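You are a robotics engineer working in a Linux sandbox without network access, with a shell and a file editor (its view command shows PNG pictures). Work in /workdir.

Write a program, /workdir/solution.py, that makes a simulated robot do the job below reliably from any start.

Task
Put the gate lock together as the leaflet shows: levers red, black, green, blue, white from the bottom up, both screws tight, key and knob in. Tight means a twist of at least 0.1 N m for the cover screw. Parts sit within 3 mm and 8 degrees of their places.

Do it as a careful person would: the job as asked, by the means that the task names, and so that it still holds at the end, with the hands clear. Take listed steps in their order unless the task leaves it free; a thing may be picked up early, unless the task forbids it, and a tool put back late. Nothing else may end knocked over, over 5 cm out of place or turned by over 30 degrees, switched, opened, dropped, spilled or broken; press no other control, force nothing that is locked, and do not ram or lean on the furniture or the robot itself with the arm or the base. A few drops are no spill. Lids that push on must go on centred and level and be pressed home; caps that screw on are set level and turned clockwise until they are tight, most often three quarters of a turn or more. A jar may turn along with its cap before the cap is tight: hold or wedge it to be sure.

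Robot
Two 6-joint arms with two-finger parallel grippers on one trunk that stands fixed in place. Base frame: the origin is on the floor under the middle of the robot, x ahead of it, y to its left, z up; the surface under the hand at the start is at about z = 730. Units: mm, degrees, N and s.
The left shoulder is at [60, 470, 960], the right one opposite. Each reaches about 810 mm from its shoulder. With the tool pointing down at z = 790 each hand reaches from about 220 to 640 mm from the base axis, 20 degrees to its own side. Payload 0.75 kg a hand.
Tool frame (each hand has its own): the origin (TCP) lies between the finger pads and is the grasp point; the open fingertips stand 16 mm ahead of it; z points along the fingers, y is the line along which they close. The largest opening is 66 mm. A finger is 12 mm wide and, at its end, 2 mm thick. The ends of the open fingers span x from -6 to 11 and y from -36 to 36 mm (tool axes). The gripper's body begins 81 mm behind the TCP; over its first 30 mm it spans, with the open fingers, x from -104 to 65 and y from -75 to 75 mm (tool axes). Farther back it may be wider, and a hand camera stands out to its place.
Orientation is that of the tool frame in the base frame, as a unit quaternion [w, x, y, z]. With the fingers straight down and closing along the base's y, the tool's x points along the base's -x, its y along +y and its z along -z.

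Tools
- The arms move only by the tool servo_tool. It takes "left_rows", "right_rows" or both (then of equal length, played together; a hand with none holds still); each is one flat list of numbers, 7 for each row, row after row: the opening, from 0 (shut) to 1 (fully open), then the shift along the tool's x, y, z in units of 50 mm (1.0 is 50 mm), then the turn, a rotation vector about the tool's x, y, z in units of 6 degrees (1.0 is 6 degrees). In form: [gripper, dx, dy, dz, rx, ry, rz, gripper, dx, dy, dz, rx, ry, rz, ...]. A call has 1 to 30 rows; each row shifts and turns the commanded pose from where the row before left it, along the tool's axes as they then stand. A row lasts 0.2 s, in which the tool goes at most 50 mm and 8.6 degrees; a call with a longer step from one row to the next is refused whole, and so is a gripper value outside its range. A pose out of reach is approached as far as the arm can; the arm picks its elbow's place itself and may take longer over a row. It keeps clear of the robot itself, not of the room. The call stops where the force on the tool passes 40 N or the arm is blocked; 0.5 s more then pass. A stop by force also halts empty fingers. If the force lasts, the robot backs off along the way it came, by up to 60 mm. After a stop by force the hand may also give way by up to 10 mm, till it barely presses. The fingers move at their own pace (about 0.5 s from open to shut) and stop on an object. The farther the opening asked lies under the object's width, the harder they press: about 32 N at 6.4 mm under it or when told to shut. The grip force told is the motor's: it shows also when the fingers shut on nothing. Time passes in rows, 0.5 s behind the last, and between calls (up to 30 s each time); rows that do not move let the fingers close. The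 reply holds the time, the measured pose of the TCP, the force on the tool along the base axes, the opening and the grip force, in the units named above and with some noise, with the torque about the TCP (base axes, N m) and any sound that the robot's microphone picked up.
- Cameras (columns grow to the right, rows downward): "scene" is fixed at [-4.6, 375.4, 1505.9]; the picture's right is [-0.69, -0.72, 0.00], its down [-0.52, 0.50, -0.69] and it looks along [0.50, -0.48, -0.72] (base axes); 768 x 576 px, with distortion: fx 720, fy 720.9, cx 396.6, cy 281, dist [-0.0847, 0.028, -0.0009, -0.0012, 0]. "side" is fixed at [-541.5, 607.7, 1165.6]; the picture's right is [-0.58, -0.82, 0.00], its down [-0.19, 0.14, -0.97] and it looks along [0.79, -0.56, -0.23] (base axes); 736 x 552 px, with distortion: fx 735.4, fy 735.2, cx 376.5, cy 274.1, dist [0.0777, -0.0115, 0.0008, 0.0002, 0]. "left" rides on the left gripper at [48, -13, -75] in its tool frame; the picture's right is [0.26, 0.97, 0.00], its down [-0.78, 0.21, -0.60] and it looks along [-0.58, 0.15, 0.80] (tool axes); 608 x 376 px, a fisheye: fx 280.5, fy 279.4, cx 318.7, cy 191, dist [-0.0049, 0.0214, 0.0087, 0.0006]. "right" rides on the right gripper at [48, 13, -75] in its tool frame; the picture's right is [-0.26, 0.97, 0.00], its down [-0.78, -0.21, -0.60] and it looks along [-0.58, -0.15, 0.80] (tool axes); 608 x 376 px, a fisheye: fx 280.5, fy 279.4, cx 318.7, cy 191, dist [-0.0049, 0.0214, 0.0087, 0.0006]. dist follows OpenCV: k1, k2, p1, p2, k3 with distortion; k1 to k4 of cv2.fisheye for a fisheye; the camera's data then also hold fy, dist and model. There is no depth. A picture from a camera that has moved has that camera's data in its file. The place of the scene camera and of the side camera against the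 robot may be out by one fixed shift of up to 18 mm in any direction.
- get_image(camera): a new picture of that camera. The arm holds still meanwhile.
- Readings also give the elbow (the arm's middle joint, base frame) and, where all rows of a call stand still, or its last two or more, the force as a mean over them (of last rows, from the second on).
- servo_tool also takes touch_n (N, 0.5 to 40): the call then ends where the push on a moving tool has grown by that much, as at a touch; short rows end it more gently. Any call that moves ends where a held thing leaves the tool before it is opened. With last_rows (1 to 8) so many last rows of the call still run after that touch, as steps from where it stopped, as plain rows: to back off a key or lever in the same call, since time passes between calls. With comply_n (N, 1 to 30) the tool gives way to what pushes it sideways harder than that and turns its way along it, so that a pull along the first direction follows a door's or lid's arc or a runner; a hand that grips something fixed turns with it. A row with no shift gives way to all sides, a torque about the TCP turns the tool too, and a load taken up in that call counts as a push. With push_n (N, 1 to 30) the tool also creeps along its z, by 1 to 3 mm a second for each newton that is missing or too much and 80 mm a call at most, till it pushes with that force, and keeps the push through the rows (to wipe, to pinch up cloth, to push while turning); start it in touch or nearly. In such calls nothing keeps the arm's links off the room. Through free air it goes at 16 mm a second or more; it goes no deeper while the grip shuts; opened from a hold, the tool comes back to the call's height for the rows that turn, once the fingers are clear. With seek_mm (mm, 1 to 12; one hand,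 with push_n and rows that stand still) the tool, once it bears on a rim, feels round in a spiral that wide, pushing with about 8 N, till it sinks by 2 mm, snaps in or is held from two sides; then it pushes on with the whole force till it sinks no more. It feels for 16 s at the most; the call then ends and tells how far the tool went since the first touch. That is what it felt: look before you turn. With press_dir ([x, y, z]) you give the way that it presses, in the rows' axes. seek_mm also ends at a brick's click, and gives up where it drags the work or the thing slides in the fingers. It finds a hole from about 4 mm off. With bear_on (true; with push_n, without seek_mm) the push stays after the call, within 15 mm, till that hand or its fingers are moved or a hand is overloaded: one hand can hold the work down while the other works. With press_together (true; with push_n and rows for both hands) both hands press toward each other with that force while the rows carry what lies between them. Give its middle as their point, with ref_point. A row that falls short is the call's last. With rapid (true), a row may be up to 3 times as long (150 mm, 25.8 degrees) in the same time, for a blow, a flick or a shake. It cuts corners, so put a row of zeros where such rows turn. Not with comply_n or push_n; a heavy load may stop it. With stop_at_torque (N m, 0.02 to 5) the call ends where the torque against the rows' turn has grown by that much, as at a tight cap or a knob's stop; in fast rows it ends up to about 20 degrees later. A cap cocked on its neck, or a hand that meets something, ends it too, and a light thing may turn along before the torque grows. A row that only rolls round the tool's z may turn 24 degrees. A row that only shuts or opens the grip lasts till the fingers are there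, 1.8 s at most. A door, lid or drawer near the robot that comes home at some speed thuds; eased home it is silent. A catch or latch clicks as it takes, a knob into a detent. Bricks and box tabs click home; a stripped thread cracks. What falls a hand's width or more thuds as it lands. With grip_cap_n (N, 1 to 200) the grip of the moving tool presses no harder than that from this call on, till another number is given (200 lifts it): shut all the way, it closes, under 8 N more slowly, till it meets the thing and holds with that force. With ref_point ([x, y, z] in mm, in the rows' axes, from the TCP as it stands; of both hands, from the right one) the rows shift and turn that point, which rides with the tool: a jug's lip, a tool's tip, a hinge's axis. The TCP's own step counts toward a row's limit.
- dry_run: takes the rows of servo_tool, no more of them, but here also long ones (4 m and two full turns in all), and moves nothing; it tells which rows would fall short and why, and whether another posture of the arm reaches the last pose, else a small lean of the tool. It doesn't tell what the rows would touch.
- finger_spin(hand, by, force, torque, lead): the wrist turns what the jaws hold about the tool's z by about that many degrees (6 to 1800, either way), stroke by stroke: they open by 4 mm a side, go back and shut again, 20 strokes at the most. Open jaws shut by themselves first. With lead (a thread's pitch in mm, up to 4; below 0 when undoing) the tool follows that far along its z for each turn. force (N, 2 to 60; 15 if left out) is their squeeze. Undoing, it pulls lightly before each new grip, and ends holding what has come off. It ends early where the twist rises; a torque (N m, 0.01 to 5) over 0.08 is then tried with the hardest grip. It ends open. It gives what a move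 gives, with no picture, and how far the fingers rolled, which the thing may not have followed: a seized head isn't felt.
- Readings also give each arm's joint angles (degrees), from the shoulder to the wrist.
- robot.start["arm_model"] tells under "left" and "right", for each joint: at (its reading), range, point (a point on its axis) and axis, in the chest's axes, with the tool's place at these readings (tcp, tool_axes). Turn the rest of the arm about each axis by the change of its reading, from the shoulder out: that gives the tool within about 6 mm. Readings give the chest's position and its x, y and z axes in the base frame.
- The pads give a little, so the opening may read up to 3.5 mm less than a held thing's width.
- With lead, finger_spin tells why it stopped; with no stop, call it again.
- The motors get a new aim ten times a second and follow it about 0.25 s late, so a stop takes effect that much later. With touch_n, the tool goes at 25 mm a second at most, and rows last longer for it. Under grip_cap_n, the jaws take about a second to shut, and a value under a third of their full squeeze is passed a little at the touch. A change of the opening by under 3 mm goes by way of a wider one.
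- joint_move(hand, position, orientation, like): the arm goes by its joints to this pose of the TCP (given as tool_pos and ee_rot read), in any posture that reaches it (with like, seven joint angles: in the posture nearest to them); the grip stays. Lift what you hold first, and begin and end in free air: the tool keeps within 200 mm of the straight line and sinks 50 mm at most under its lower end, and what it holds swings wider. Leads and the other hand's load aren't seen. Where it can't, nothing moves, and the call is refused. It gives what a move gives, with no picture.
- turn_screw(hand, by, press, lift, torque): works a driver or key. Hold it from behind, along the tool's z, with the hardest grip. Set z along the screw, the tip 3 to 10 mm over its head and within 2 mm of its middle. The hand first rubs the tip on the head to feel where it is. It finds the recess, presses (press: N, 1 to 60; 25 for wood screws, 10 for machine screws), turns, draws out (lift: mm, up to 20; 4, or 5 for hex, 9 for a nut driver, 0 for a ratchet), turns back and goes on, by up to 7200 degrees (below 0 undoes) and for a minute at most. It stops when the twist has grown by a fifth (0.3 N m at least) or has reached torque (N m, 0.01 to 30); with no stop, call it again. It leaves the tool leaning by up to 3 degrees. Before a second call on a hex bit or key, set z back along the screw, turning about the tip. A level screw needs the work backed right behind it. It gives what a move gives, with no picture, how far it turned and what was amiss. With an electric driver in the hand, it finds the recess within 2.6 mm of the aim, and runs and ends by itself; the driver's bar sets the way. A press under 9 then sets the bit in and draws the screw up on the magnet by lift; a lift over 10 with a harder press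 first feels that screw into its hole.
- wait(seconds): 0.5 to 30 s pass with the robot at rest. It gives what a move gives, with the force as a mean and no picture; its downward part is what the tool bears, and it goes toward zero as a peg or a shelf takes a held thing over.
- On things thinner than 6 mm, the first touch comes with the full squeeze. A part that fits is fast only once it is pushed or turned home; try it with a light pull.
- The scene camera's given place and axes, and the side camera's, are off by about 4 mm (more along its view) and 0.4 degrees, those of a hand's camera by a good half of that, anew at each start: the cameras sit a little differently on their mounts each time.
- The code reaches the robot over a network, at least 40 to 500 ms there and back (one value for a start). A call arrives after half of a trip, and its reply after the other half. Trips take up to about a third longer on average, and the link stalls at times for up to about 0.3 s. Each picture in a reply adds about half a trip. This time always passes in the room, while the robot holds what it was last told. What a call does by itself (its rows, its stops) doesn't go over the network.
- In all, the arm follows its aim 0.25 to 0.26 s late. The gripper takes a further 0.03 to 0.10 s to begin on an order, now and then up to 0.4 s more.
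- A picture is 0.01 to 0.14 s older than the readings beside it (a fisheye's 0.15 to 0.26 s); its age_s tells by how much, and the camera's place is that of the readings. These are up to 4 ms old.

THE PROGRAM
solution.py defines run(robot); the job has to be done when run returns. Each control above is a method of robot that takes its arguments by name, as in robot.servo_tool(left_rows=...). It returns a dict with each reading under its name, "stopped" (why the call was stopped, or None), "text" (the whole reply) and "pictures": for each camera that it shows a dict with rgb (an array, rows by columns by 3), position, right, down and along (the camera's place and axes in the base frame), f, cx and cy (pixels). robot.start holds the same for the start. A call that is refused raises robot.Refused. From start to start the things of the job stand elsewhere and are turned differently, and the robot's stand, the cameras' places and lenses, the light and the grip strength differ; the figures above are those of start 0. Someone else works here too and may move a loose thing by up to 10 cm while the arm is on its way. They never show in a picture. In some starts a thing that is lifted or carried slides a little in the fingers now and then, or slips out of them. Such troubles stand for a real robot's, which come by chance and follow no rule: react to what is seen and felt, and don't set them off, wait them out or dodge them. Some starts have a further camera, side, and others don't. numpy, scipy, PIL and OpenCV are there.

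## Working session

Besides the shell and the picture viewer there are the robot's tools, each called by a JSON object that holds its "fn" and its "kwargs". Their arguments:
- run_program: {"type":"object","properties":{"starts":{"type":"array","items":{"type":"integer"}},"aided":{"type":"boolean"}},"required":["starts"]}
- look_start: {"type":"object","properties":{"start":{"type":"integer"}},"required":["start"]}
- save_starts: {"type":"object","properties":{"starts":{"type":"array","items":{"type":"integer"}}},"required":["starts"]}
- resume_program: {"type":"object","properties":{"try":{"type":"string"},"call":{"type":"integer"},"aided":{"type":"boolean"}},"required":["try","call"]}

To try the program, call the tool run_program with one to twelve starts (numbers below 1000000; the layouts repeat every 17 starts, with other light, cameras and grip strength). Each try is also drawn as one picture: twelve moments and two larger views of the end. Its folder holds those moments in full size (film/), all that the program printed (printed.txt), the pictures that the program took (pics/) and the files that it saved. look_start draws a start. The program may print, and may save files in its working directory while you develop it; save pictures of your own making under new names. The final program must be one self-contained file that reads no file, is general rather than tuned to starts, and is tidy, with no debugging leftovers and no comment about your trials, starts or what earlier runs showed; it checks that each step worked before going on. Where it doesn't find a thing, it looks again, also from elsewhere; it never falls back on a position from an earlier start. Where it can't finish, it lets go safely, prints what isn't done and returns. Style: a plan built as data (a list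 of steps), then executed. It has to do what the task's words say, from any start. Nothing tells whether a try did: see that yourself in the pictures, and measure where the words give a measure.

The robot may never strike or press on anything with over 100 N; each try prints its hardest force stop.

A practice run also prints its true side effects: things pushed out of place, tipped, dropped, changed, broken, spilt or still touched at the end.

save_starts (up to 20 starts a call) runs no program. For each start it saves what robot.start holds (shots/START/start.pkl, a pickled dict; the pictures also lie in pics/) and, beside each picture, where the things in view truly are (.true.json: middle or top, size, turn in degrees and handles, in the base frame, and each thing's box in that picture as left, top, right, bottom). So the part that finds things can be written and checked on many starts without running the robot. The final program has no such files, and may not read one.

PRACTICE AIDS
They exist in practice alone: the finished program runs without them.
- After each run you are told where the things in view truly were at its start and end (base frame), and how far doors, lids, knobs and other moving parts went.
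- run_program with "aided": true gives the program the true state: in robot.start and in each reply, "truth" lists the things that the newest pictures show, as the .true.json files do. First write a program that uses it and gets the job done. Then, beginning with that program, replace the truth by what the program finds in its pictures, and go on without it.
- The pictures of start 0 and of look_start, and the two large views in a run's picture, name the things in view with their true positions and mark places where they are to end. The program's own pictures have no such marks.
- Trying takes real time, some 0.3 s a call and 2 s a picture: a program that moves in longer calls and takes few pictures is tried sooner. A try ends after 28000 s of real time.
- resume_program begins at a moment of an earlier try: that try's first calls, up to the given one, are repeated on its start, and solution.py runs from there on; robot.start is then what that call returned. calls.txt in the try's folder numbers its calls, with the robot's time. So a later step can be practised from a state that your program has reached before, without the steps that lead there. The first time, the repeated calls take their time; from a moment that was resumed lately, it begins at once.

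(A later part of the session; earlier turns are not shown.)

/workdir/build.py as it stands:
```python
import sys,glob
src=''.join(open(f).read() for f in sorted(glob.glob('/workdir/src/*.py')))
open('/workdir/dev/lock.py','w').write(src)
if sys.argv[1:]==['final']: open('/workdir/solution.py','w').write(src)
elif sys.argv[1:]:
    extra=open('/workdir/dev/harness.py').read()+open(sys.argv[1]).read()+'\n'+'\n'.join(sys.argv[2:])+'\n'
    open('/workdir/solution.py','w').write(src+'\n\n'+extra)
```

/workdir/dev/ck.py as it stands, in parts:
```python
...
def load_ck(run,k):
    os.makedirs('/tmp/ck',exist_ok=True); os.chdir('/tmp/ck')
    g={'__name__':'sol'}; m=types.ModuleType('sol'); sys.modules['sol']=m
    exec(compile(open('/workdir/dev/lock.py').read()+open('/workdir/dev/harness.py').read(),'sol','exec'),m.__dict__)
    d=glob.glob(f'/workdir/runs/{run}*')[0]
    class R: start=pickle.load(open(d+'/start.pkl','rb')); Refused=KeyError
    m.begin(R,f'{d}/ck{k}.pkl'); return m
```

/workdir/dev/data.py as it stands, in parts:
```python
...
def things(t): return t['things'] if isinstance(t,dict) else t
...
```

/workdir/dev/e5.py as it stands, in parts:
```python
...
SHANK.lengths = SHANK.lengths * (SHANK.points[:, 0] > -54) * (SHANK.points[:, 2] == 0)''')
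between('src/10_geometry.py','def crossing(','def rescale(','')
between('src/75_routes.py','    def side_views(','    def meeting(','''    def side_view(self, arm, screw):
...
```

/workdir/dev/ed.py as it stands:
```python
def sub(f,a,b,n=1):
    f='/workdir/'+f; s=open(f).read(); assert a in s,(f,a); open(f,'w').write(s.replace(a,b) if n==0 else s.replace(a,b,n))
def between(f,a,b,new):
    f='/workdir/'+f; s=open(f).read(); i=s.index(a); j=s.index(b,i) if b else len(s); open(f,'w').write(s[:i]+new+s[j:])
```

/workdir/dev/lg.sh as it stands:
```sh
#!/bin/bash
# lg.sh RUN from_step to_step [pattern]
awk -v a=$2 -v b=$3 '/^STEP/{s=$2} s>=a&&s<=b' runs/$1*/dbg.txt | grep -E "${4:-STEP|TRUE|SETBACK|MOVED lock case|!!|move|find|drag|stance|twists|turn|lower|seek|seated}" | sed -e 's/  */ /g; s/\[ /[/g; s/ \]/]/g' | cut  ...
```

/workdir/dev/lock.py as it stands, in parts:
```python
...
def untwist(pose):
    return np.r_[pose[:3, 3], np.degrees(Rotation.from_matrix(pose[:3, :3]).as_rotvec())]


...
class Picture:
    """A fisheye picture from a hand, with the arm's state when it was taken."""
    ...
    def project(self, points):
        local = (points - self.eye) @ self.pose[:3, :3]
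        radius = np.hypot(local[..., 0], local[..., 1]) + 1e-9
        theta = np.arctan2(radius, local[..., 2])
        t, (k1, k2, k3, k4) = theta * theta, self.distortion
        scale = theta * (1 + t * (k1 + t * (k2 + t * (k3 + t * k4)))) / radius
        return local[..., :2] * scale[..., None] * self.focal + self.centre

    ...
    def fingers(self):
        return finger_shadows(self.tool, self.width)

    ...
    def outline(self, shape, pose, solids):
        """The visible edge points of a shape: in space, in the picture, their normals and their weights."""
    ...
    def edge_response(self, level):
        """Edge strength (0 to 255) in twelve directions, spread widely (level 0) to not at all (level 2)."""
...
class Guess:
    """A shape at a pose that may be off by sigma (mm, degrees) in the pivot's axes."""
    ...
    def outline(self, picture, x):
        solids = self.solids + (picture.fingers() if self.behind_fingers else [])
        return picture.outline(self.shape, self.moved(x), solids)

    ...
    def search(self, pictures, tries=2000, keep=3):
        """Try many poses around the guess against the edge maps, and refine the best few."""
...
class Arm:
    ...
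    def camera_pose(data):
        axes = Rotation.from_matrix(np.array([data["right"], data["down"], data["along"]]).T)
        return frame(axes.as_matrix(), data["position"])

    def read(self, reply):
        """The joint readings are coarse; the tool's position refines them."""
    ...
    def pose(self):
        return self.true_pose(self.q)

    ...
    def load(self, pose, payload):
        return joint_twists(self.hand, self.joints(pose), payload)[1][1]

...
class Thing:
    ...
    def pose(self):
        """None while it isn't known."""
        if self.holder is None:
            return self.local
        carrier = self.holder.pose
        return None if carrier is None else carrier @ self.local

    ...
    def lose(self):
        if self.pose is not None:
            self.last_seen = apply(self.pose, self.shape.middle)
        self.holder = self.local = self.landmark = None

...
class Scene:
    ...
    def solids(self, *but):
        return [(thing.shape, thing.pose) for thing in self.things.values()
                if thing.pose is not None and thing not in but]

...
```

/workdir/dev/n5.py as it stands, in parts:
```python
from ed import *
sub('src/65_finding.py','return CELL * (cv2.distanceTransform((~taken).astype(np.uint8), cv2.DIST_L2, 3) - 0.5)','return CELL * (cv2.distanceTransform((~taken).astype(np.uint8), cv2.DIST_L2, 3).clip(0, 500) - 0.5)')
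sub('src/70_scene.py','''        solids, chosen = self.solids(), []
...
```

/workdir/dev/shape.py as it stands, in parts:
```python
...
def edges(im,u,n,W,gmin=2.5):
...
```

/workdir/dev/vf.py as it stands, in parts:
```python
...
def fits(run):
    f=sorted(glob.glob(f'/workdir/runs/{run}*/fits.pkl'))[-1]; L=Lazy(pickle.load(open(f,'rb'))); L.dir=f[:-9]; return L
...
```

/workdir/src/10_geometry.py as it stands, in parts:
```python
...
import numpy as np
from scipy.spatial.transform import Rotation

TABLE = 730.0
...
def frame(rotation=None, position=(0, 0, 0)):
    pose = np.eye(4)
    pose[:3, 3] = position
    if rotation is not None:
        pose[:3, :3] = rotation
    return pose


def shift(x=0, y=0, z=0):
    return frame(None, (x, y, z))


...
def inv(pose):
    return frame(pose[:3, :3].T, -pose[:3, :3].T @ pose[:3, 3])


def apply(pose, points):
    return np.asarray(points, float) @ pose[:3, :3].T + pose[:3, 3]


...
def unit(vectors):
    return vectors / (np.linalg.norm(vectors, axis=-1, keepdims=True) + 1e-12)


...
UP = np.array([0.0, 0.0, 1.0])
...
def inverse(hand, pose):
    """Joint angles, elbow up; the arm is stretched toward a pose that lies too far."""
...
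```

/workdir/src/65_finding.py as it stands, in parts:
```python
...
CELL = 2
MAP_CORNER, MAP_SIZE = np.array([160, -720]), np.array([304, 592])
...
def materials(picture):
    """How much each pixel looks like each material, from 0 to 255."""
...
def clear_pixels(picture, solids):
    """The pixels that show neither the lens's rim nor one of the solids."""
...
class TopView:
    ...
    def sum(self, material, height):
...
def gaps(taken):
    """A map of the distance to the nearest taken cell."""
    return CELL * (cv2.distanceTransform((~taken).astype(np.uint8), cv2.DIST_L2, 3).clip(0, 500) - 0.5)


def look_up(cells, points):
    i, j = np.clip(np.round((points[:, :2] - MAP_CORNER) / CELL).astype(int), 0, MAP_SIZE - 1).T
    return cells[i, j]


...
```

```bash
cd /workdir; for s in 88 89 93; do echo == $s; dev/lg.sh 061_start$s 16 17 "STEP|SETBACK|miss|more|roll|tip|TRUE|meet|!!" | cut -c1-150; done; cd dev; cat c1.py
```

```text
== 88
STEP 16 tighten the first screw call 622 t 802.5 wall 1920
 tip right [[171.64 1.02 26.39]
 meet [42.34 25.96 97.27 81.15 40.72 14.44] [-32.42 12.23 107.44 -71.29 57.65 6.3] [-18.2 -4.38 -2.53 -59.37 -18.13 10.47]
 tip left [[116.32 -0.79 -37.07]
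 meet [-46.26 25.86 88.67 -48.23 38.85 46.77] [22.62 39.18 72.4 68.8 90.22 1.] [-68. 0. 0. -110.4 29.58 -110.4]
 tip right [[2.13 -0.06 170.67]
 miss [4.73 -0.26 22.87] [4.6 -0.73 22.69]
 miss [-0.86 -2.04 3.99] [-0.48 -0.69 4.18]
 miss [-0.2 -0.52 4.27] [0.38 0.91 4.55]
 !! servo_tool 681 stopped in row 3 (right hand): the torque grew by the amount asked; the commanded pose is now the measured one ["right joints allow
 roll 178.3 stopped in row 3 (right hand): the torque grew by the amount 0.008 -39 32.8 [1.4 1.3 4.8] before [([454.0, -155.0, 755.0], 132.0), ([348.0
 more -34.5 0.007640928116930876 [-0.2 1. 10.7]
 more -29.6 0.040021797950527495 [1.7 1.6 5.1]
 more -26.7 0.3104859296542194 [1.5 0.2 8.9]
 TRUE 16 first screw [array([-68.5, 42.8, 25. , 132.]), array([65.6, -43.3, 25. , 22.])]
STEP 17 tighten the second screw call 686 t 890.2 wall 2089
 tip right [[3.82 1.42 170.5]
 miss [-1.46 -1.5 17.29] [-1.91 -1.38 16.88]
 miss [1.66 -0.64 3.79] [0.58 -0.36 3.32]
 miss [1.15 -0.08 4.06] [-0.1 0.04 3.65]
 !! servo_tool 709 stopped in row 14 (right hand): the torque grew by the amount asked; the commanded pose is now the measured one ["right joints allo
 roll 288.2 stopped in row 14 (right hand): the torque grew by the amoun 0.04 -23 32.4 [1. 0.4 1.3] before [([454.0, -155.0, 755.0], 111.0), ([348.0, 
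 more -18.7 0.05077659077183755 [0.4 0.4 8.7]
 more -13.8 0.060075947912248046 [0.5 -1.1 8.]
 more -10.3 0.3206284384091676 [-0.7 0.2 10.7]
 TRUE 17 second screw [array([-68.5, 42.8, 25. , 111.]), array([65.6, -43.3, 25. , 22.])]
== 89
STEP 16 tighten the first screw call 547 t 928.6 wall 2090
 tip right [[169.12 2.26 -32.62]
 meet [43.67 26.21 97.23 79.87 39.2 132.36] [-25.14 34.23 84.74 -79.88 75.47 54.8] [-11.06 1.23 -2.13 -29.36 -44.61 166.49]
 tip left [[-108.38 1.26 -34.16]
 meet [-46.75 26.42 87.83 -46.43 41.25 -105.21] [28.05 9.81 112.32 75.79 54.94 -21.7] [-68. 0. 0. -46.72 80.93 -46.72]
 tip right [[0.32 1.02 170.45]
 miss [4.66 1.17 20.56] [2.92 0.93 20.64]
 miss [0.06 -0.45 3.82] [-1.31 -0.45 4.03]
 roll 289.6 -0.007 130 33.1 [-1.5 -1.8 10.2] before [([451.0, -21.0, 755.0], 30.0), ([381.0, -165.0, 755.0], -89.0)]
 tip right [[3.03 0.03 170.17]
 miss [-4.63 -1.9 14.07] [-3.21 0.54 14.65]
 miss [0.75 0.13 5.07] [2. 2.67 4.35]
 !! servo_tool 623 stopped in row 3 (right hand): the torque grew by the amount asked; the commanded pose is now the measured one ["right joints allow
 roll 159.9 stopped in row 3 (right hand): the torque grew by the amount -0.055 -19 33.1 [2.6 4.2 6.8] before [([451.0, -21.0, 755.0], 30.0), ([381.0,
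 more -14.7 0.04860735286227167 [1.6 2.3 8.4]
 more -10.9 0.15074154202869058 [-1.1 -1.5 3.3]
 more -6.7 0.353574569989567 [2.9 2.8 12.8]
 TRUE 16 first screw [array([-68.2, 43.6, 25. , 30.]), array([65.2, -43.3, 25. , -89.])]
STEP 17 tighten the second screw call 629 t 1097.0 wall 2376
 tip right [[12.24 0.25 169.45]
 meet [46.54 26.36 87.75 46.2 41.58 45.24] [-25.04 38.21 83.92 -67.79 83.27 -85.6] [-11.06 1.23 -2.13 -29.36 -44.61 166.49]
 tip left [[-106.52 -0.78 -38.25]
 meet [-46.87 26.43 87.72 -45.87 41.47 -136.14] [23.01 38.83 72.99 67.31 90.03 -0.7] [-68. 0. 0. -46.72 80.93 -46.72]
 tip right [[1.78 0.19 171.33]
 miss [0.1 -1.83 21.15] [2.61 0.9 22.07]
 miss [-1.99 -1.81 4.51] [1.24 1.44 4.42]
 miss [0.65 -0.03 3.38] [3.69 3.15 3.05]
 !! servo_tool 680 stopped in row 5 (right hand): the torque grew by the amount asked; the commanded pose is now the measured one ["right joints allow
 roll 149.1 stopped in row 5 (right hand): the torque grew by the amount 0.033 8 32.9 [0.5 -0.2 0.1] before [([451.0, -21.0, 755.0], 10.0), ([381.0, -
== 93
STEP 16 tighten the first screw call 694 t 960.8 wall 2300
 tip right [[172.13 -0.5 -14.39]
 meet [44.03 25.72 98.4 81.09 37.49 132.01] [-31.88 16.43 94.44 -62.18 50.34 16.8] [-11.06 2.13 -1.23 -25.67 -84.04 145.57]
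 tip left [[-106.73 1.29 -35.77]
 meet [-45.13 25.92 88.43 -49.11 42.16 -108.62] [27.67 9.52 114.19 78.26 54.16 -23.7] [-68. 0. 0. -23.51 87.75 -23.51]
 tip right [[-3.16 -6.31 170.37]
 miss [0.5 -0.49 17.95] [0.39 -0.3 18.79]
 miss [-0.69 1.93 4.36] [-0.68 1.73 5.14]
 miss [0.83 -0.04 3.34] [1.08 0.32 4.13]
 !! servo_tool 757 stopped in row 7 (right hand): the torque grew by the amount asked; the commanded pose is now the measured one ["right joints allow
 roll 289.9 stopped in row 7 (right hand): the torque grew by the amount -0.011 -90 33.1 [1.7 1.5 2.] before [([417.0, -244.0, 755.0], 100.0), ([500.0
 more -86.7 0.190168314881297 [0.4 0.4 5.3]
 more -82.1 0.24237184333807454 [-3.7 -3.6 4.6]
 more -77.8 0.36872931588247415 [-3.9 -2.7 8.3]
 TRUE 16 first screw [array([65.3, -43.1, 25. , 100.]), array([-68.3, 42.2, 25. , -160.])]
STEP 17 tighten the second screw call 762 t 1067.2 wall 2490
 tip right [[-16.3 -1.13 169.07]
 meet [47.27 25.97 88.52 46.07 37.88 -133.41] [-22.88 37.96 84.83 -70.68 83.85 -88.9] [-11.06 -2.13 1.23 14.29 -140.36 -81.04]
from util import *
import sys
C=pickle.load(open(glob.glob(f'/workdir/runs/{sys.argv[1]}/calls.pkl')[0],'rb'))
for c in C:
    if int(sys.argv[2])<=c['call']<=int(sys.argv[3]): print(c['call'],c['hand'],len(c['aims']),'tcp',c['pose'][:3,3].round(1),'tip',apply(c['pose'],(0,0,171)).round(1),'q',c['q'].round(1),'F',c['force'],c['torque'])
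```

```bash
cd /workdir; cp -r src dev/src_bak6; cat dev/ck.py dev/util.py dev/dry.py; ls runs/061_start86/pics | head -70 | tr '\n' ' '; cat runs/061_start86/pics/$(ls runs/061_start86/pics | grep json | sed -n 20p); sed -n 30,45p runs/061_start86/calls.txt | cut -c1-150; dev/lg.sh 061_start85 16 20 "STEP|SETBACK|DRIVER|lower|grip" | tail -20
```

```text
'''load a checkpoint offline'''
import sys,os,pickle,types,glob
def load_ck(run,k):
    os.makedirs('/tmp/ck',exist_ok=True); os.chdir('/tmp/ck')
    g={'__name__':'sol'}; m=types.ModuleType('sol'); sys.modules['sol']=m
    exec(compile(open('/workdir/dev/lock.py').read()+open('/workdir/dev/harness.py').read(),'sol','exec'),m.__dict__)
    d=glob.glob(f'/workdir/runs/{run}*')[0]
    class R: start=pickle.load(open(d+'/start.pkl','rb')); Refused=KeyError
    m.begin(R,f'{d}/ck{k}.pkl'); return m
from lock import *
from data import *
import time
np.set_printoptions(precision=2,suppress=True,linewidth=200)
LV={'red':(5.9,-2),'black':(1.4,-7),'green':(4.4,-4),'blue':(2.8,-8),'white':(7.3,-3)}
LVS={c:lever(c,*p) for c,p in LV.items()}
def truth_poses(T):
    out={}
    M={'lock case':('case',CASE,(0,0)),'dead bolt':('bolt',BOLT,(0,0)),'bevelled latch':('latch',LATCH,(0,-6)),'brass ward ring':('ring',RING,(0,0)),
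       'brass follower':('follower',FOLLOWER,(-2.7,0)),'lock cover plate':('cover',COVER,(0,0)),'gate key':('key',KEY,(0,0)),'brass door knob':('knob',KNOB,(0,0)),
       'cover screw':('screw1',SCREW,(0,0)),'cover screw2':('screw2',SCREW,(0,0))}
    for c in LV: M[c+'-marked lock lever']=(c,LVS[c],(27.5,-LV[c][0]/2))
    for k,(n,sh,o) in M.items():
        if k in T:
            t=T[k]; z=t['foot_top_z'][0] if n!='cover' else t['centre'][2]-7
            out[n]=(sh,shift(*t['centre'][:2],z)@turn('z',t['yaw'])@shift(-o[0],-o[1]))
    return out
class Rb: pass
def load(s):
    d=survey(s); rb=Rb(); rb.start=d['start']; A={h:Arm(rb,h) for h in SHOULDERS}
    P=[]
    for e in [dict(hand=h,data=rb.start['pictures'][h],width=rb.start[h+'_width']) for h in A]+d['log']:
        a=A[e['hand']]; a.q=inverse(a.hand,a.camera_pose(e['data'])@inv(a.given_mount)); a.width=e['width']; P.append(Picture(a,e['data']))
    return A,P,truth(d)
def draw(pic,items,scale=1,crop=None,fingers=True):
    im=cv2.resize(pic.rgb,None,fx=scale,fy=scale,interpolation=cv2.INTER_CUBIC)
    for k,it in enumerate(items):
        sh,T=it[:2]; col=it[2] if len(it)>2 else (0,255,0)
        for u in pic.outline(sh,T,pic.fingers() if fingers else [])[1]:
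            x,y=np.round((u+.5)*scale-.5).astype(int); im[y:y+1+(scale>2),x:x+1+(scale>2)]=col
    if crop is not None:
        c,r=crop; x,y=(np.array(c)*scale).astype(int); r=int(r*scale)
        im=cv2.copyMakeBorder(im,r,r,r,r,cv2.BORDER_CONSTANT); x=int(np.clip(x,0,im.shape[1]-2*r)); y=int(np.clip(y,0,im.shape[0]-2*r)); im=im[y:y+2*r,x:x+2*r]
    return im
def loadcal(s):
    A,P,T=load(s); C,L=pickle.load(open('/workdir/dev/cal.pkl','rb'))[s]; TP=truth_poses(T)
    for h,a in A.items(): a.errors,a.mount=C[h]
    for p in P: p.update()
    a=np.array([TP[n][1][:2,3] for n in L]); b=np.array([L[n][:2,3] for n in L])
    ca,cb=a.mean(0),b.mean(0); H=(a-ca).T@(b-cb); th=np.degrees(np.arctan2(H[0,1]-H[1,0],H[0,0]+H[1,1]))
    G=shift(*cb)@turn('z',th)@shift(*-ca)
    TP={n:(sh,L[n] if n in L else G@T0) for n,(sh,T0) in TP.items()}
    return A,P,T,TP,G
'''kinematic dry run of the plan on surveyed scenes'''
from util import *
import sys,lock,traceback
def install(sc):
    for a in sc.arms:
        a.lag=Lag(a.hand); a.robot=None; a.held=None; a.as_gripped=None; a.opening=66; a.twist=0; a.guess_aim()
    old=sc.things; sc.things={t.name:t for t in lock_parts()}
    for n,t in sc.things.items(): t.local,t.home,t.landmark=old[n].local,old[n].local,old[n].landmark
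N={'calls':0,'rows':0,'looks':0}; OUT=[]
def play(s,rows,**o):
    N['calls']+=1; N['rows']+=len(rows); q=s.aim.copy()
    for _ in range(3): q=s.aim-s.lag.predict(q,s.direction)
    s.q=q; s.width=max(s.opening,s.held_width if s.held else 0); s.twist=0.15
Arm.play=play
def body(a,q):
    f=joint_frames(a.hand,q); return np.r_[apply(a.true_pose(q),np.r_[hand_points(a.width)[:156:5],hand_points(a.width)[156:]]),np.linspace(f[2][:3,3],f[4][:3,3],6)]
_follow=Arm.follow
def follow(s,path,*a,**k):
    qs=[s.q]+list(path); m=min(min((q-JOINT_LOW).min(),(JOINT_HIGH-q).min()) for q in path)
    if m<0: OUT.append(f'LIM{m:.0f}')
    solids=SC.solids(*[t for t in SC.things.values() if s.held and s.held.carries(t)]); worst=9
    for p,q in zip(qs,qs[1:]):
        for x in np.linspace(p,q,2+int(np.abs(p-q).max()/4))[1:]:
            worst=min(worst,SC.clearance(apply(s.true_pose(x),hand_points(s.opening or s.width)),solids,9))
    o=next(a for a in SC.arms if a is not s); op=body(o,o.q); gap=999
    for p,q in zip(qs,qs[1:]):
        for x in np.linspace(p,q,2+int(np.abs(p-q).max()/5))[1:]:
            gap=min(gap,np.linalg.norm(body(s,x)[:,None]-op,axis=2).min())
    if gap<45: OUT.append(f'GAP{gap:.0f}')
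    if worst<-1.5 and s.opening>0: OUT.append(f'HIT{worst:.0f}')
    return _follow(s,path,*a,**k)
Arm.follow=follow
def look(s): N['looks']+=1
Arm.look=look
Scene.see=Scene.see_held=lambda s,*a:True
Scene.see_turn=lambda s,*a:None; Scene.see_seated=lambda s,*a:True
lock.grips=lambda a,w:True
def loc(s,n):
    t=s.scene.things[n]
    if t.pose is None: raise Setback('lost '+n)
    return t
Hands.locate=loc
_pick=Hands.pick
def pick(s,t,m):
    OUT.append(f'{"" if t.name==PART else t.name[:4]+"@"}{m.arm.hand[0]}{angle(m.grasp.pose[:3,2],-UP):.0f}{"*" if m.grasp.width!=t.grasps[0].width else ""}/{m.cost:.0f}'); _pick(s,t,m)
Hands.pick=pick
_drag=Hands.drag
def drag(s,a,step): OUT.append(f'drag{np.linalg.norm(step):.0f}'); _drag(s,a,step)
Hands.drag=drag
_st=Planner.stance
def over(a,h,t):
    r=_st(a,h,t); OUT.append(f'{r[0].hand[0]}{angle(r[1][:3,2],-UP):.0f}@{reach(r[0].hand,h):.0f}'); return r
Planner.stance=staticmethod(over)
_sv=Planner.side_view
def sv(s,a,p):
    r=_sv(s,a,p); OUT.append(f'view{np.linalg.norm(apply(r[0],a.mount[:3,3])-apply(p.pose,SCREW_HEAD)):.0f}l{angle(r[0][:3,2],-UP):.0f}'); return r
Planner.side_view=sv
_ho=Hands.hand_over
def ho(s,*a):
    n=len(OUT); _ho(s,*a); del OUT[n:]
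Hands.hand_over=ho
Scene.see_offered=lambda s,*a:True
Scene.see_tip=lambda s,d,sc,*p:apply(d.pose,DRIVER_TIP)-apply(sc.pose,SCREW_HEAD)
Tighten.stroke=lambda s,h,a:OUT.append(f'q{a.q[5]:.0f}') or True
lock.dbg=lambda *a:None
if __name__=='__main__':
  for s in map(int,sys.argv[1].split(',')):
    SC,P,G=pickle.load(open(f'sc{s}.pkl','rb')); install(SC); t=time.process_time()
    H=Hands.__new__(Hands); H.scene=SC; H.arms={a.hand:a for a in SC.arms}; H.planner=Planner(SC); line=[]
    for k in N: N[k]=0
    for st in PLAN[1:]+[Withdraw()]:
        if len(sys.argv)>2 and PLAN.index(st) in range(1,10) if st in PLAN else 0:
            SC.things[st.part].put(SC.things[st.base].pose@st.seat,SC.things[st.base]); continue
        PART=getattr(st,'part',''); OUT.clear()
        try: st.run(H)
        except Setback as e:
            OUT.append(f'FAIL({e})')
            for a in SC.arms:
                if a.held: a.held.put(a.held.pose); a.hold(None)
            if isinstance(st,Insert): SC.things[st.part].put(SC.things[st.base].pose@st.seat,SC.things[st.base])
        line.append((PART[:3] if isinstance(st,Insert) else type(st).__name__[:2])+':'+'>'.join(dict.fromkeys(OUT)))
    print(s,' '.join(line),N,round(time.process_time()-t),flush=True)
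000_left.json 000_left.png 000_right.json 000_right.png 000_scene.json 000_scene.png 000_side.json 000_side.png 004_left.json 004_left.png 006_left.json 006_left.png 009_left.json 009_left.png 011_left.json 011_left.png 015_right.json 015_right.png 018_right.json 018_right.png 021_right.json 021_right.png 023_right.json 023_right.png 026_right.json 026_right.png 030_right.json 030_right.png 040_right.json 040_right.png 044_right.json 044_right.png 048_right.json 048_right.png 051_right.json 051_right.png 053_right.json 053_right.png 057_left.json 057_left.png 060_left.json 060_left.png 062_left.json 062_left.png 065_left.json 065_left.png 069_right.json 069_right.png 071_right.json 071_right.png 074_right.json 074_right.png 076_right.json 076_right.png 078_right.json 078_right.png 082_right.json 082_right.png 085_right.json 085_right.png 088_right.json 088_right.png 090_right.json 090_right.png 094_left.json 094_left.png 096_left.json 096_left.png 104_left.json 104_left.png {"position": [369.2, 80.0, 1037.3], "right": [-0.2623, 0.9617, 0.0799], "down": [0.8882, 0.2082, 0.4096], "along": [0.3773, 0.1784, -0.9088], "f": 280.5, "cx": 318.7, "cy": 191.0, "fy": 279.4, "dist": [-0.0049, 0.0214, 0.0087, 0.0006], "model": "fisheye", "age_s": 0.2}30 91.4 s servo_tool
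31 92.2 s get_image
32 99.7 s servo_tool
33 103.1 s servo_tool
34 104.0 s get_image
35 105.7 s servo_tool
36 109.5 s servo_tool
37 110.4 s get_image
38 114.1 s servo_tool
39 115.0 s get_image
40 117.7 s servo_tool
41 118.6 s get_image
42 124.0 s servo_tool
43 127.2 s servo_tool
44 128.1 s get_image
45 130.6 s servo_tool
 #423 c793 DRIVER 0.42/248 [0.35 0.17 0.59 -0.35 -0.29 0.08]
 SETBACK 821 the tip doesn't come over the second screw
 lower [0.33 0.18 6.3] [-0.9 -1.1 7.6]
 lower [0.8 2.37 11.04] [-1.1 -3.5 7.1]
 grip right 42 -> 41.6 0.0
 #444 c834 DRIVER 0.33/178 [-13.82 -3.48 -0.34 -0. -0.26 -1.49]
 #445 c834 DRIVER 0.44/240 [-14. -2.76 -0.28 -0. -0.24 0.13]
 SETBACK 834 the screwdriver isn't where it was
STEP 18 put the screwdriver back call 836 t 1081.8 wall 2407
STEP 19 put the key in call 836 t 1081.8 wall 2407
 lower [0.33 -0.76 0.12] [-4.3 -4.2 0.5]
 grip right 0 -> 5.2 32.7
 lower [1.54 3.15 19.17] [-0.2 0.4 9.7]
 lower [-0.13 0.58 0.24] [-1. -1.1 -0.7]
 lower [-0.13 0.58 0.24] [-1. -1.1 -0.7]
 grip right 15.8 -> 15.3 0.0
STEP 20 put the knob in call 861 t 1108.8 wall 2470
 lower [-0.01 -0.45 0.62] [0.8 0.6 1.9]
 grip right 0 -> 44.7 33.2
 lower [0.96 0.76 2.26] [-6.7 -6.8 4.2]
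```

```bash
cd /workdir/dev; cat >> ../src/65_finding.py <<'E'


def height_map(solids, clutter):
    """How high everything stands over the table."""
    heights = np.where(clutter.gaps[14] < 0, 14, 0).astype(np.float32)
    pieces = [apply(pose, rings.reshape(-1, 3)) for shape, pose in solids for rings, kind in shape.pieces
              if kind not in ("hole", "pit")]
    for points in sorted(pieces, key=lambda points: points[:, 2].max()):
        cells = np.round((points[:, :2] - MAP_CORNER) / CELL).astype(np.int32)
        cv2.fillConvexPoly(heights, cv2.convexHull(cells[:, ::-1].copy()), points[:, 2].max() - TABLE)
    return heights


class Tumble:
    """Finds a thing that may have fallen: lets it topple in many ways, and keeps those that fit the pictures.

    Poses are arrays of rotations and of places of the centre of mass.
    """

    def __init__(self, thing, pictures, heights):
        self.thing, self.heights, self.random = thing, heights, np.random.default_rng(0)
        shape, self.views = thing.shape, []
        self.index = self.random.permutation(len(shape.points))[:140]
        self.edges = shape.points[self.index] - thing.centre
        corners = shape.corners[ConvexHull(shape.corners).vertices]
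        self.feet = np.r_[self.edges[:70], self.random.permutation(corners)[:30] - thing.centre]
        self.insides = {}
        for points, kind in thing.pieces(shift(*np.negative(thing.centre))):
            if kind not in ("hole", "pit"):
                some = self.random.permutation(0.6 * points + 0.4 * points.mean(0))[:8]
                self.insides[kind] = np.r_[self.insides.get(kind, some[:0]), some]
        for picture in pictures:
            picture.materials = picture.materials or materials(picture)
            self.views.append((picture, clear_pixels(picture, picture.fingers())))

    def topple(self, rotations, places):
        """Tip each pose over its first point of contact, in ever smaller steps, and set it down."""
        for degrees in (20, 16, 12, 9, 7, 5, 4, 3, 2, 1.5, 1, 0):
            feet = self.feet @ rotations.transpose(0, 2, 1)
            needed = look_up(self.heights, feet + places[:, None]) - feet[..., 2]
            contact = feet[np.arange(len(feet)), needed.argmax(1)]
            rotations = Rotation.from_rotvec(unit(np.cross(contact, UP)) * math.radians(degrees)).as_matrix() @ rotations
        return rotations, np.c_[places[:, :2], TABLE + needed.max(1)]

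    def rate(self, rotations, places, level):
        """How well each pose's edges show, and how well its colours do."""
        def spots(points):
            return picture.project(points @ rotations.transpose(0, 2, 1) + places[:, None])

        def cells(pixels):
            return tuple(np.clip(pixels[..., k] + 0.5, 0, clear.shape[1 - k] - 1).astype(int) for k in (1, 0))

        shape, index = self.thing.shape, self.index
        support, length, colours_seen = 0, 10, {kind: np.array([[0.0], [1.0]]) for kind in self.insides}
        for picture, clear in self.views:
            sight = unit(np.einsum("nji,nj->ni", rotations, picture.eye - places))
            a, b = (sight @ normals[index].T for normals in shape.sides)
            pixels = spots(self.edges)
            along = spots(self.edges + shape.tangents[index]) - pixels
            direction = np.round(np.arctan2(-along[..., 0], along[..., 1]) * 12 / np.pi).astype(int) % 12
            at = cells(pixels)
            seen = clear[at] * np.where(shape.sharp[index], (a > 0) | (b > 0), a * b < 0)
            support += (picture.edge_response(level)[(direction, *at)] * seen).sum(1) / 255
            length += seen.sum(1)
            for kind, points in self.insides.items():
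                at = cells(spots(points))
                colours_seen[kind] = colours_seen[kind] + [(picture.materials[kind][at] * clear[at]).sum(1) / 255,
                                                           clear[at].sum(1)]
        return support / length, np.mean([right / seen for right, seen in colours_seen.values()], 0)

    def best(self, rotations, places, level, groups):
        """The best pose in each of so many groups, the best of all first."""
        rates = np.concatenate([np.prod(self.rate(rotations[k:k + 1000], places[k:k + 1000], level), 0)
                                for k in range(0, len(places), 1000)]).reshape(groups, -1)
        chosen = (np.arange(groups) * rates.shape[1] + rates.argmax(1))[np.argsort(-rates.max(1))]
        return rotations[chosen], places[chosen]

    def throw(self, pose, count):
        """Resting poses near the given one; half of them are turned much as it is."""
        spin = self.random.normal(size=(count, 3)) * self.random.choice((1, 3), (count, 1)) * np.radians((8, 8, 15))
        rotations = Rotation.from_rotvec(spin).as_matrix() @ pose[:3, :3]
        rotations[::2] = Rotation.from_quat(self.random.normal(size=(count // 2, 4))).as_matrix()
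        scatter = self.random.normal(size=(count, 3)) * self.random.choice((15, 35, 60), (count, 1))
        return self.topple(rotations, apply(pose, self.thing.centre) + scatter)

    def proposals(self, pose):
        """Poses near the given one, each with the agreement of its colours, the best first."""
        rotations, places = map(np.concatenate, zip(*(self.throw(pose, 2000) for _ in range(20))))
        rotations, places = self.best(rotations, places, 0, 4000)
        for count, level, spread in ((300, 0, 4), (200, 0, 3), (120, 0, 2), (80, 1, 2), (50, 1, 1.2), (30, 1, 0.8)):
            noise = self.random.normal(size=(count * 30, 6)) * spread * (np.arange(count * 30) % 30 > 0)[:, None]
            spins = Rotation.from_rotvec(noise[:, 3:] / self.thing.shape.radius * 1.5).as_matrix()
            rotations, places = self.best(spins @ rotations[:count].repeat(30, 0),
                                          places[:count].repeat(30, 0) + noise[:, :3] * (1, 1, 0.6), level, count)
        return [(agreement, frame(rotation, place) @ shift(*np.negative(self.thing.centre)))
                for agreement, rotation, place in zip(self.rate(rotations, places, 1)[1], rotations, places)]
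E
cat > e1.py <<'E'
from ed import *
sub('src/10_geometry.py','from scipy.spatial.transform','from scipy.spatial import ConvexHull\nfrom scipy.spatial.transform')
sub('src/65_finding.py','''    i, j = np.clip(np.round((points[:, :2] - MAP_CORNER) / CELL).astype(int), 0, MAP_SIZE - 1).T
    return cells[i, j]''','''    i, j = (np.clip((points[..., k] - MAP_CORNER[k]) / CELL + 0.5, 0, MAP_SIZE[k] - 1).astype(int) for k in (0, 1))
    return cells[i, j]''')
E
python3 e1.py; cd ..; python3 build.py; cd dev; cat > t1.py <<'E'
import sys,json,glob,time,cv2,numpy as np
from ck import load_ck
def pics(m,run,ids):
    d=glob.glob(f'/workdir/runs/{run}*')[0]; out=[]
    for i in ids:
        f=glob.glob(f'{d}/pics/{i:03d}_*.json')[0]; data=json.load(open(f)); data['rgb']=cv2.imread(f[:-4]+'png')[...,::-1].copy()
        for k in('position','right','down','along','dist'): data[k]=np.array(data[k])
        a=m.HANDS.arms[f.split('_')[-1][:-5]]; a.q=m.inverse(a.hand,a.camera_pose(data)@m.inv(a.given_mount)); a.width=66
        out.append(m.Picture(a,data))
    return out
def draw(m,P,shape,poses):
    ims=[]
    for p in P:
        im=p.rgb.copy()
        for T,col in zip(poses,((0,255,0),(255,0,0),(0,0,255))):
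            for u in p.outline(shape,T,p.fingers())[1]: im[int(u[1]+.5),int(u[0]+.5)]=col
        ims.append(im)
    return np.hstack(ims)
if __name__=='__main__':
    rows=[]
    for run,k,name,ids,near in [('061_start86',1,'bolt',(48,51,53),None),('061_start90',11,'cover',None,None),('061_start92',11,'cover',None,None)]:
        d=glob.glob(f'/workdir/runs/{run}*')[0]
        print(sorted(int(f.split('/')[-1][:3]) for f in glob.glob(d+'/pics/*.json') if len(f.split('/')[-1].split('_')[0])==3)[-200:] if ids is None else '')
E
python3 t1.py; grep -n "" ../runs/061_start90/calls.txt | sed -n 364,374p;  grep -n "" ../runs/061_start92/calls.txt | sed -n 320,331p; grep -c get_image ../runs/061_start9[02]/calls.txt
```

```text
[0, 0, 0, 0, 3, 6, 8, 11, 15, 17, 20, 22, 25, 28, 36, 41, 43, 46, 49, 57, 62, 65, 67, 70, 78, 80, 82, 98, 103, 109, 114, 120, 128, 130, 132, 139, 141, 143, 154, 158, 168, 170, 172, 186, 189, 198, 201, 203, 213, 216, 225, 227, 230, 245, 247, 256, 259, 261, 270, 272, 282, 284, 286, 298, 301, 309, 311, 313, 330, 335, 340, 346, 349, 352, 354, 361, 364, 366, 380, 390, 393, 400, 403, 409, 411, 413, 416, 418, 420, 422, 426, 428, 430, 432, 434, 437, 439, 441, 444, 446, 448, 450, 454, 456, 458, 460, 462, 465, 467, 469, 473, 475, 477, 479, 486, 488, 492, 503, 505, 507, 513, 515, 517, 536, 539, 541, 547, 550, 552, 565, 569, 580, 590, 600, 611, 621, 631, 644, 654, 664, 676, 686, 697, 708, 720, 727, 730, 732, 734, 737, 742, 746, 748, 750, 752, 757, 761, 765, 770, 771, 776, 777, 782, 783, 785, 788, 791, 796, 797, 810, 814, 817, 822, 823, 828, 829, 834, 835, 840, 841, 846, 847]
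[0, 0, 0, 0, 3, 6, 8, 11, 15, 17, 20, 22, 25, 28, 36, 38, 40, 56, 59, 63, 66, 73, 75, 78, 92, 96, 106, 109, 111, 130, 133, 142, 145, 147, 163, 165, 174, 176, 179, 193, 195, 205, 207, 209, 224, 226, 235, 237, 239, 253, 257, 264, 267, 270, 282, 288, 291, 294, 296, 303, 305, 314, 316, 322, 324, 326, 337, 339, 349, 351, 358, 363, 365, 367, 369, 376, 379, 382, 399, 415, 433, 452, 455, 469, 484, 499, 514]
364:364 494.1 s get_image
365:365 496.3 s servo_tool
366:366 497.1 s servo_tool
367:367 498.6 s servo_tool
368:368 502.8 s servo_tool
369:369 503.3 s get_image
370:370 506.4 s servo_tool
371:371 507.0 s get_image
372:372 509.1 s servo_tool
373:373 509.6 s get_image
374:374 518.0 s servo_tool
320:320 433.8 s servo_tool
321:321 434.3 s get_image
322:322 440.5 s servo_tool
323:323 441.9 s servo_tool
324:324 444.5 s servo_tool
325:325 445.0 s get_image
326:326 448.1 s servo_tool
327:327 448.5 s get_image
328:328 450.6 s servo_tool
329:329 451.1 s get_image
330:330 457.5 s servo_tool
331:331 458.0 s get_image
../runs/061_start90/calls.txt:178
../runs/061_start92/calls.txt:83
```

```bash
cd /workdir/dev; python3 - <<'E'
s=open('t1.py').read()
s=s.replace("""    for i in ids:
        f=glob.glob(f'{d}/pics/{i:03d}_*.json')[0];""","""    calls=[int(l.split()[0]) for l in open(d+'/calls.txt') if 'get_image' in l]
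    files=sorted((f for f in glob.glob(d+'/pics/*.json') if '/000_' not in f),key=lambda f:int(f.split('/')[-1].split('_')[0]))
    for i in [c for c in calls if c>ids][:3]:
        f=files[calls.index(i)];""")
s=s[:s.index("if __name__")]+'''if __name__=='__main__':
    rows=[]
    import pickle
    for run,k,name,call in [('061_start86',1,'bolt',35),('061_start90',1,'bolt',47),('061_start90',11,'cover',366),('061_start92',11,'cover',322)]:
        m=load_ck(run,k); sc=m.HANDS.scene; t=sc.things[name]
        C=[c for c in pickle.load(open(f'/workdir/runs/{run}/calls.pkl','rb')) if c['call']==call][0]
        L=[e for e in pickle.load(open(f'/workdir/runs/{run}/fits.pkl','rb')) if e['call']<call-1 and e['name']==name.upper()][-1]
        last=C['pose']@m.inv(L['tool'])@L['fit']
        t.lose(); P=pics(m,run,call); t0=time.process_time()
        T=m.Tumble(t,P,m.height_map(sc.solids(),sc.clutter)); pr=T.proposals(last)
        print(run,name,'last',m.untwist(last),round(time.process_time()-t0,1))
        res=[]
        for ag,pose in pr[:8]:
            f=m.Guess(t.shape,pose,m.frame(None,m.apply(pose,t.shape.middle)),(2,2,2,2,2,2),sc.solids()).search(P); res.append((f.score,f.pose))
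            print('  ',round(ag,2),m.untwist(pose),round(f.score,2),round(f.support),m.untwist(f.pose))
        rows.append(draw(m,P,t.shape,[max(res,key=lambda r:r[0])[1]]))
    cv2.imwrite('/workdir/m1.png',np.vstack(rows)[...,::-1])
'''
open('t1.py','w').write(s)
E
OMP_NUM_THREADS=1 python3 t1.py
```

```text
061_start86 bolt last [408.05 -95.22 793.78   3.4   -1.48 -85.94] 9.7
   0.99 [ 407.97 -101.15  753.16  -37.15   33.96  -91.97] 0.61 1345 [ 408.85 -101.93  751.84  -38.58   33.05  -93.42]
   0.97 [ 409.29 -101.3   751.26  -35.8    29.81  -93.5 ] 0.61 1344 [ 409.02 -101.96  751.49  -38.34   32.45  -93.59]
   0.98 [ 408.15 -101.78  754.64  -35.08   31.36  -92.79] 0.54 1208 [ 408.41 -101.94  752.23  -35.22   30.06  -93.37]
   0.98 [ 408.69 -101.06  752.44  -35.23   32.92  -92.77] 0.61 1342 [ 408.93 -101.94  751.69  -38.33   32.85  -93.43]
   0.99 [ 408.17 -101.16  752.93  -35.68   34.05  -91.05] 0.61 1338 [ 408.9  -101.92  751.77  -38.31   33.07  -93.33]
   0.97 [ 409.65 -101.17  749.68  -33.34   28.31  -93.7 ] 0.56 1244 [ 408.48 -102.    751.13  -34.73   29.24  -93.23]
   0.98 [ 408.08 -101.45  755.51  -37.17   27.37  -95.2 ] 0.56 1231 [ 408.3  -102.02  751.99  -35.25   29.2   -93.37]
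   0.99 [ 407.42 -100.7   753.01  -39.16   37.03  -92.21] 0.61 1338 [ 408.77 -101.9   751.87  -38.9    33.47  -93.38]
061_start90 bolt last [ 402.4  -158.9   754.2     6.18   -5.12  -84.72] 9.3
   0.98 [ 392.07 -284.75  749.3     5.54    8.47  -87.19] 0.46 580 [ 392.81 -286.45  747.66    4.34    9.53  -86.86]
   0.98 [ 392.75 -276.38  753.87   19.04   14.54  -85.79] 0.35 453 [ 392.66 -277.95  754.62   16.56   14.64  -86.26]
   0.98 [ 392.14 -288.7   742.25    4.86   11.31  -87.14] 0.54 663 [ 392.88 -289.61  741.54    3.05    9.2   -87.27]
   0.98 [ 392.77 -275.1   753.27   19.84   16.24  -86.25] 0.38 492 [ 392.46 -278.29  754.39   17.72   16.    -85.75]
   0.98 [ 393.58 -278.79  748.93   22.56    8.21  -86.08] 0.37 571 [ 392.92 -281.12  749.57   21.15    8.59  -87.02]
   0.98 [ 392.36 -293.65  737.64    6.35   11.08  -87.34] 0.58 640 [ 393.06 -290.82  734.77    4.95    8.74  -87.4 ]
   0.98 [ 392.2  -271.51  756.16   15.95   20.97  -84.97] 0.37 481 [ 391.72 -273.99  756.62   15.13   21.73  -85.8 ]
   0.97 [ 382.28 -300.21  744.44  -74.23   68.13  -69.52] 0.57 505 [ 380.52 -296.51  741.65  -75.32   66.34  -68.24]
061_start90 cover last [ 396.78 -130.37  790.96    4.04   -1.74  -86.22] 9.9
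   0.92 [ 394.65 -129.16  764.9    -2.66   -2.11  -87.97] 0.69 2072 [ 394.5  -129.27  764.74   -1.64   -2.37  -87.92]
   0.92 [ 395.05 -129.09  765.23   -3.21   -3.63  -88.46] 0.69 2073 [ 394.5  -129.26  764.77   -1.66   -2.45  -87.92]
   0.92 [ 394.8  -129.04  763.21   -3.89   -1.58  -87.84] 0.69 2073 [ 394.51 -129.26  764.66   -1.72   -2.3   -87.92]
   0.92 [ 395.11 -129.22  763.68   -4.74   -1.37  -88.45] 0.69 2065 [ 394.51 -129.26  764.67   -1.78   -2.28  -87.92]
   0.92 [ 395.03 -128.73  765.03   -5.15   -1.18  -88.66] 0.69 2069 [ 394.52 -129.26  764.74   -1.81   -2.27  -87.92]
   0.92 [ 395.35 -128.94  763.96   -2.07   -3.08  -88.74] 0.69 2077 [ 394.5  -129.26  764.71   -1.61   -2.41  -87.92]
   0.93 [ 395.44 -128.73  764.64   -5.19   -1.72  -88.12] 0.69 2073 [ 394.52 -129.26  764.73   -1.81   -2.31  -87.92]
   0.92 [ 395.03 -129.29  761.89   -2.76   -3.55  -88.16] 0.69 2075 [ 394.5  -129.26  764.62   -1.62   -2.41  -87.92]
061_start92 cover last [ 406.11 -210.05  756.73   -9.24  -16.   -158.45] 9.8
   0.96 [ 420.93 -237.    747.71   -3.84   26.42 -162.69] 0.63 2046 [ 420.79 -237.08  747.66   -3.44   26.29 -162.4 ]
   0.96 [ 420.83 -237.2   747.59   -2.99   26.12 -162.41] 0.63 2046 [ 420.78 -237.08  747.65   -3.41   26.28 -162.4 ]
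   0.96 [ 420.91 -237.33  747.98   -2.09   25.33 -162.55] 0.63 2045 [ 420.78 -237.07  747.67   -3.38   26.27 -162.41]
   0.96 [ 421.23 -237.14  748.21   -3.38   27.19 -162.8 ] 0.63 2044 [ 420.78 -237.07  747.69   -3.43   26.31 -162.4 ]
   0.96 [ 420.88 -237.    747.62   -3.77   26.78 -162.35] 0.63 2047 [ 420.79 -237.08  747.67   -3.42   26.29 -162.4 ]
   0.96 [ 420.84 -237.04  747.42   -2.32   26.93 -162.56] 0.63 2044 [ 420.78 -237.07  747.66   -3.38   26.29 -162.4 ]
   0.96 [ 421.18 -236.9   748.79   -2.82   26.84 -162.61] 0.63 2045 [ 420.78 -237.07  747.72   -3.42   26.31 -162.4 ]
   0.96 [ 420.83 -237.09  748.78   -2.89   26.16 -161.97] 0.63 2048 [ 420.78 -237.06  747.72   -3.41   26.3  -162.4 ]
```

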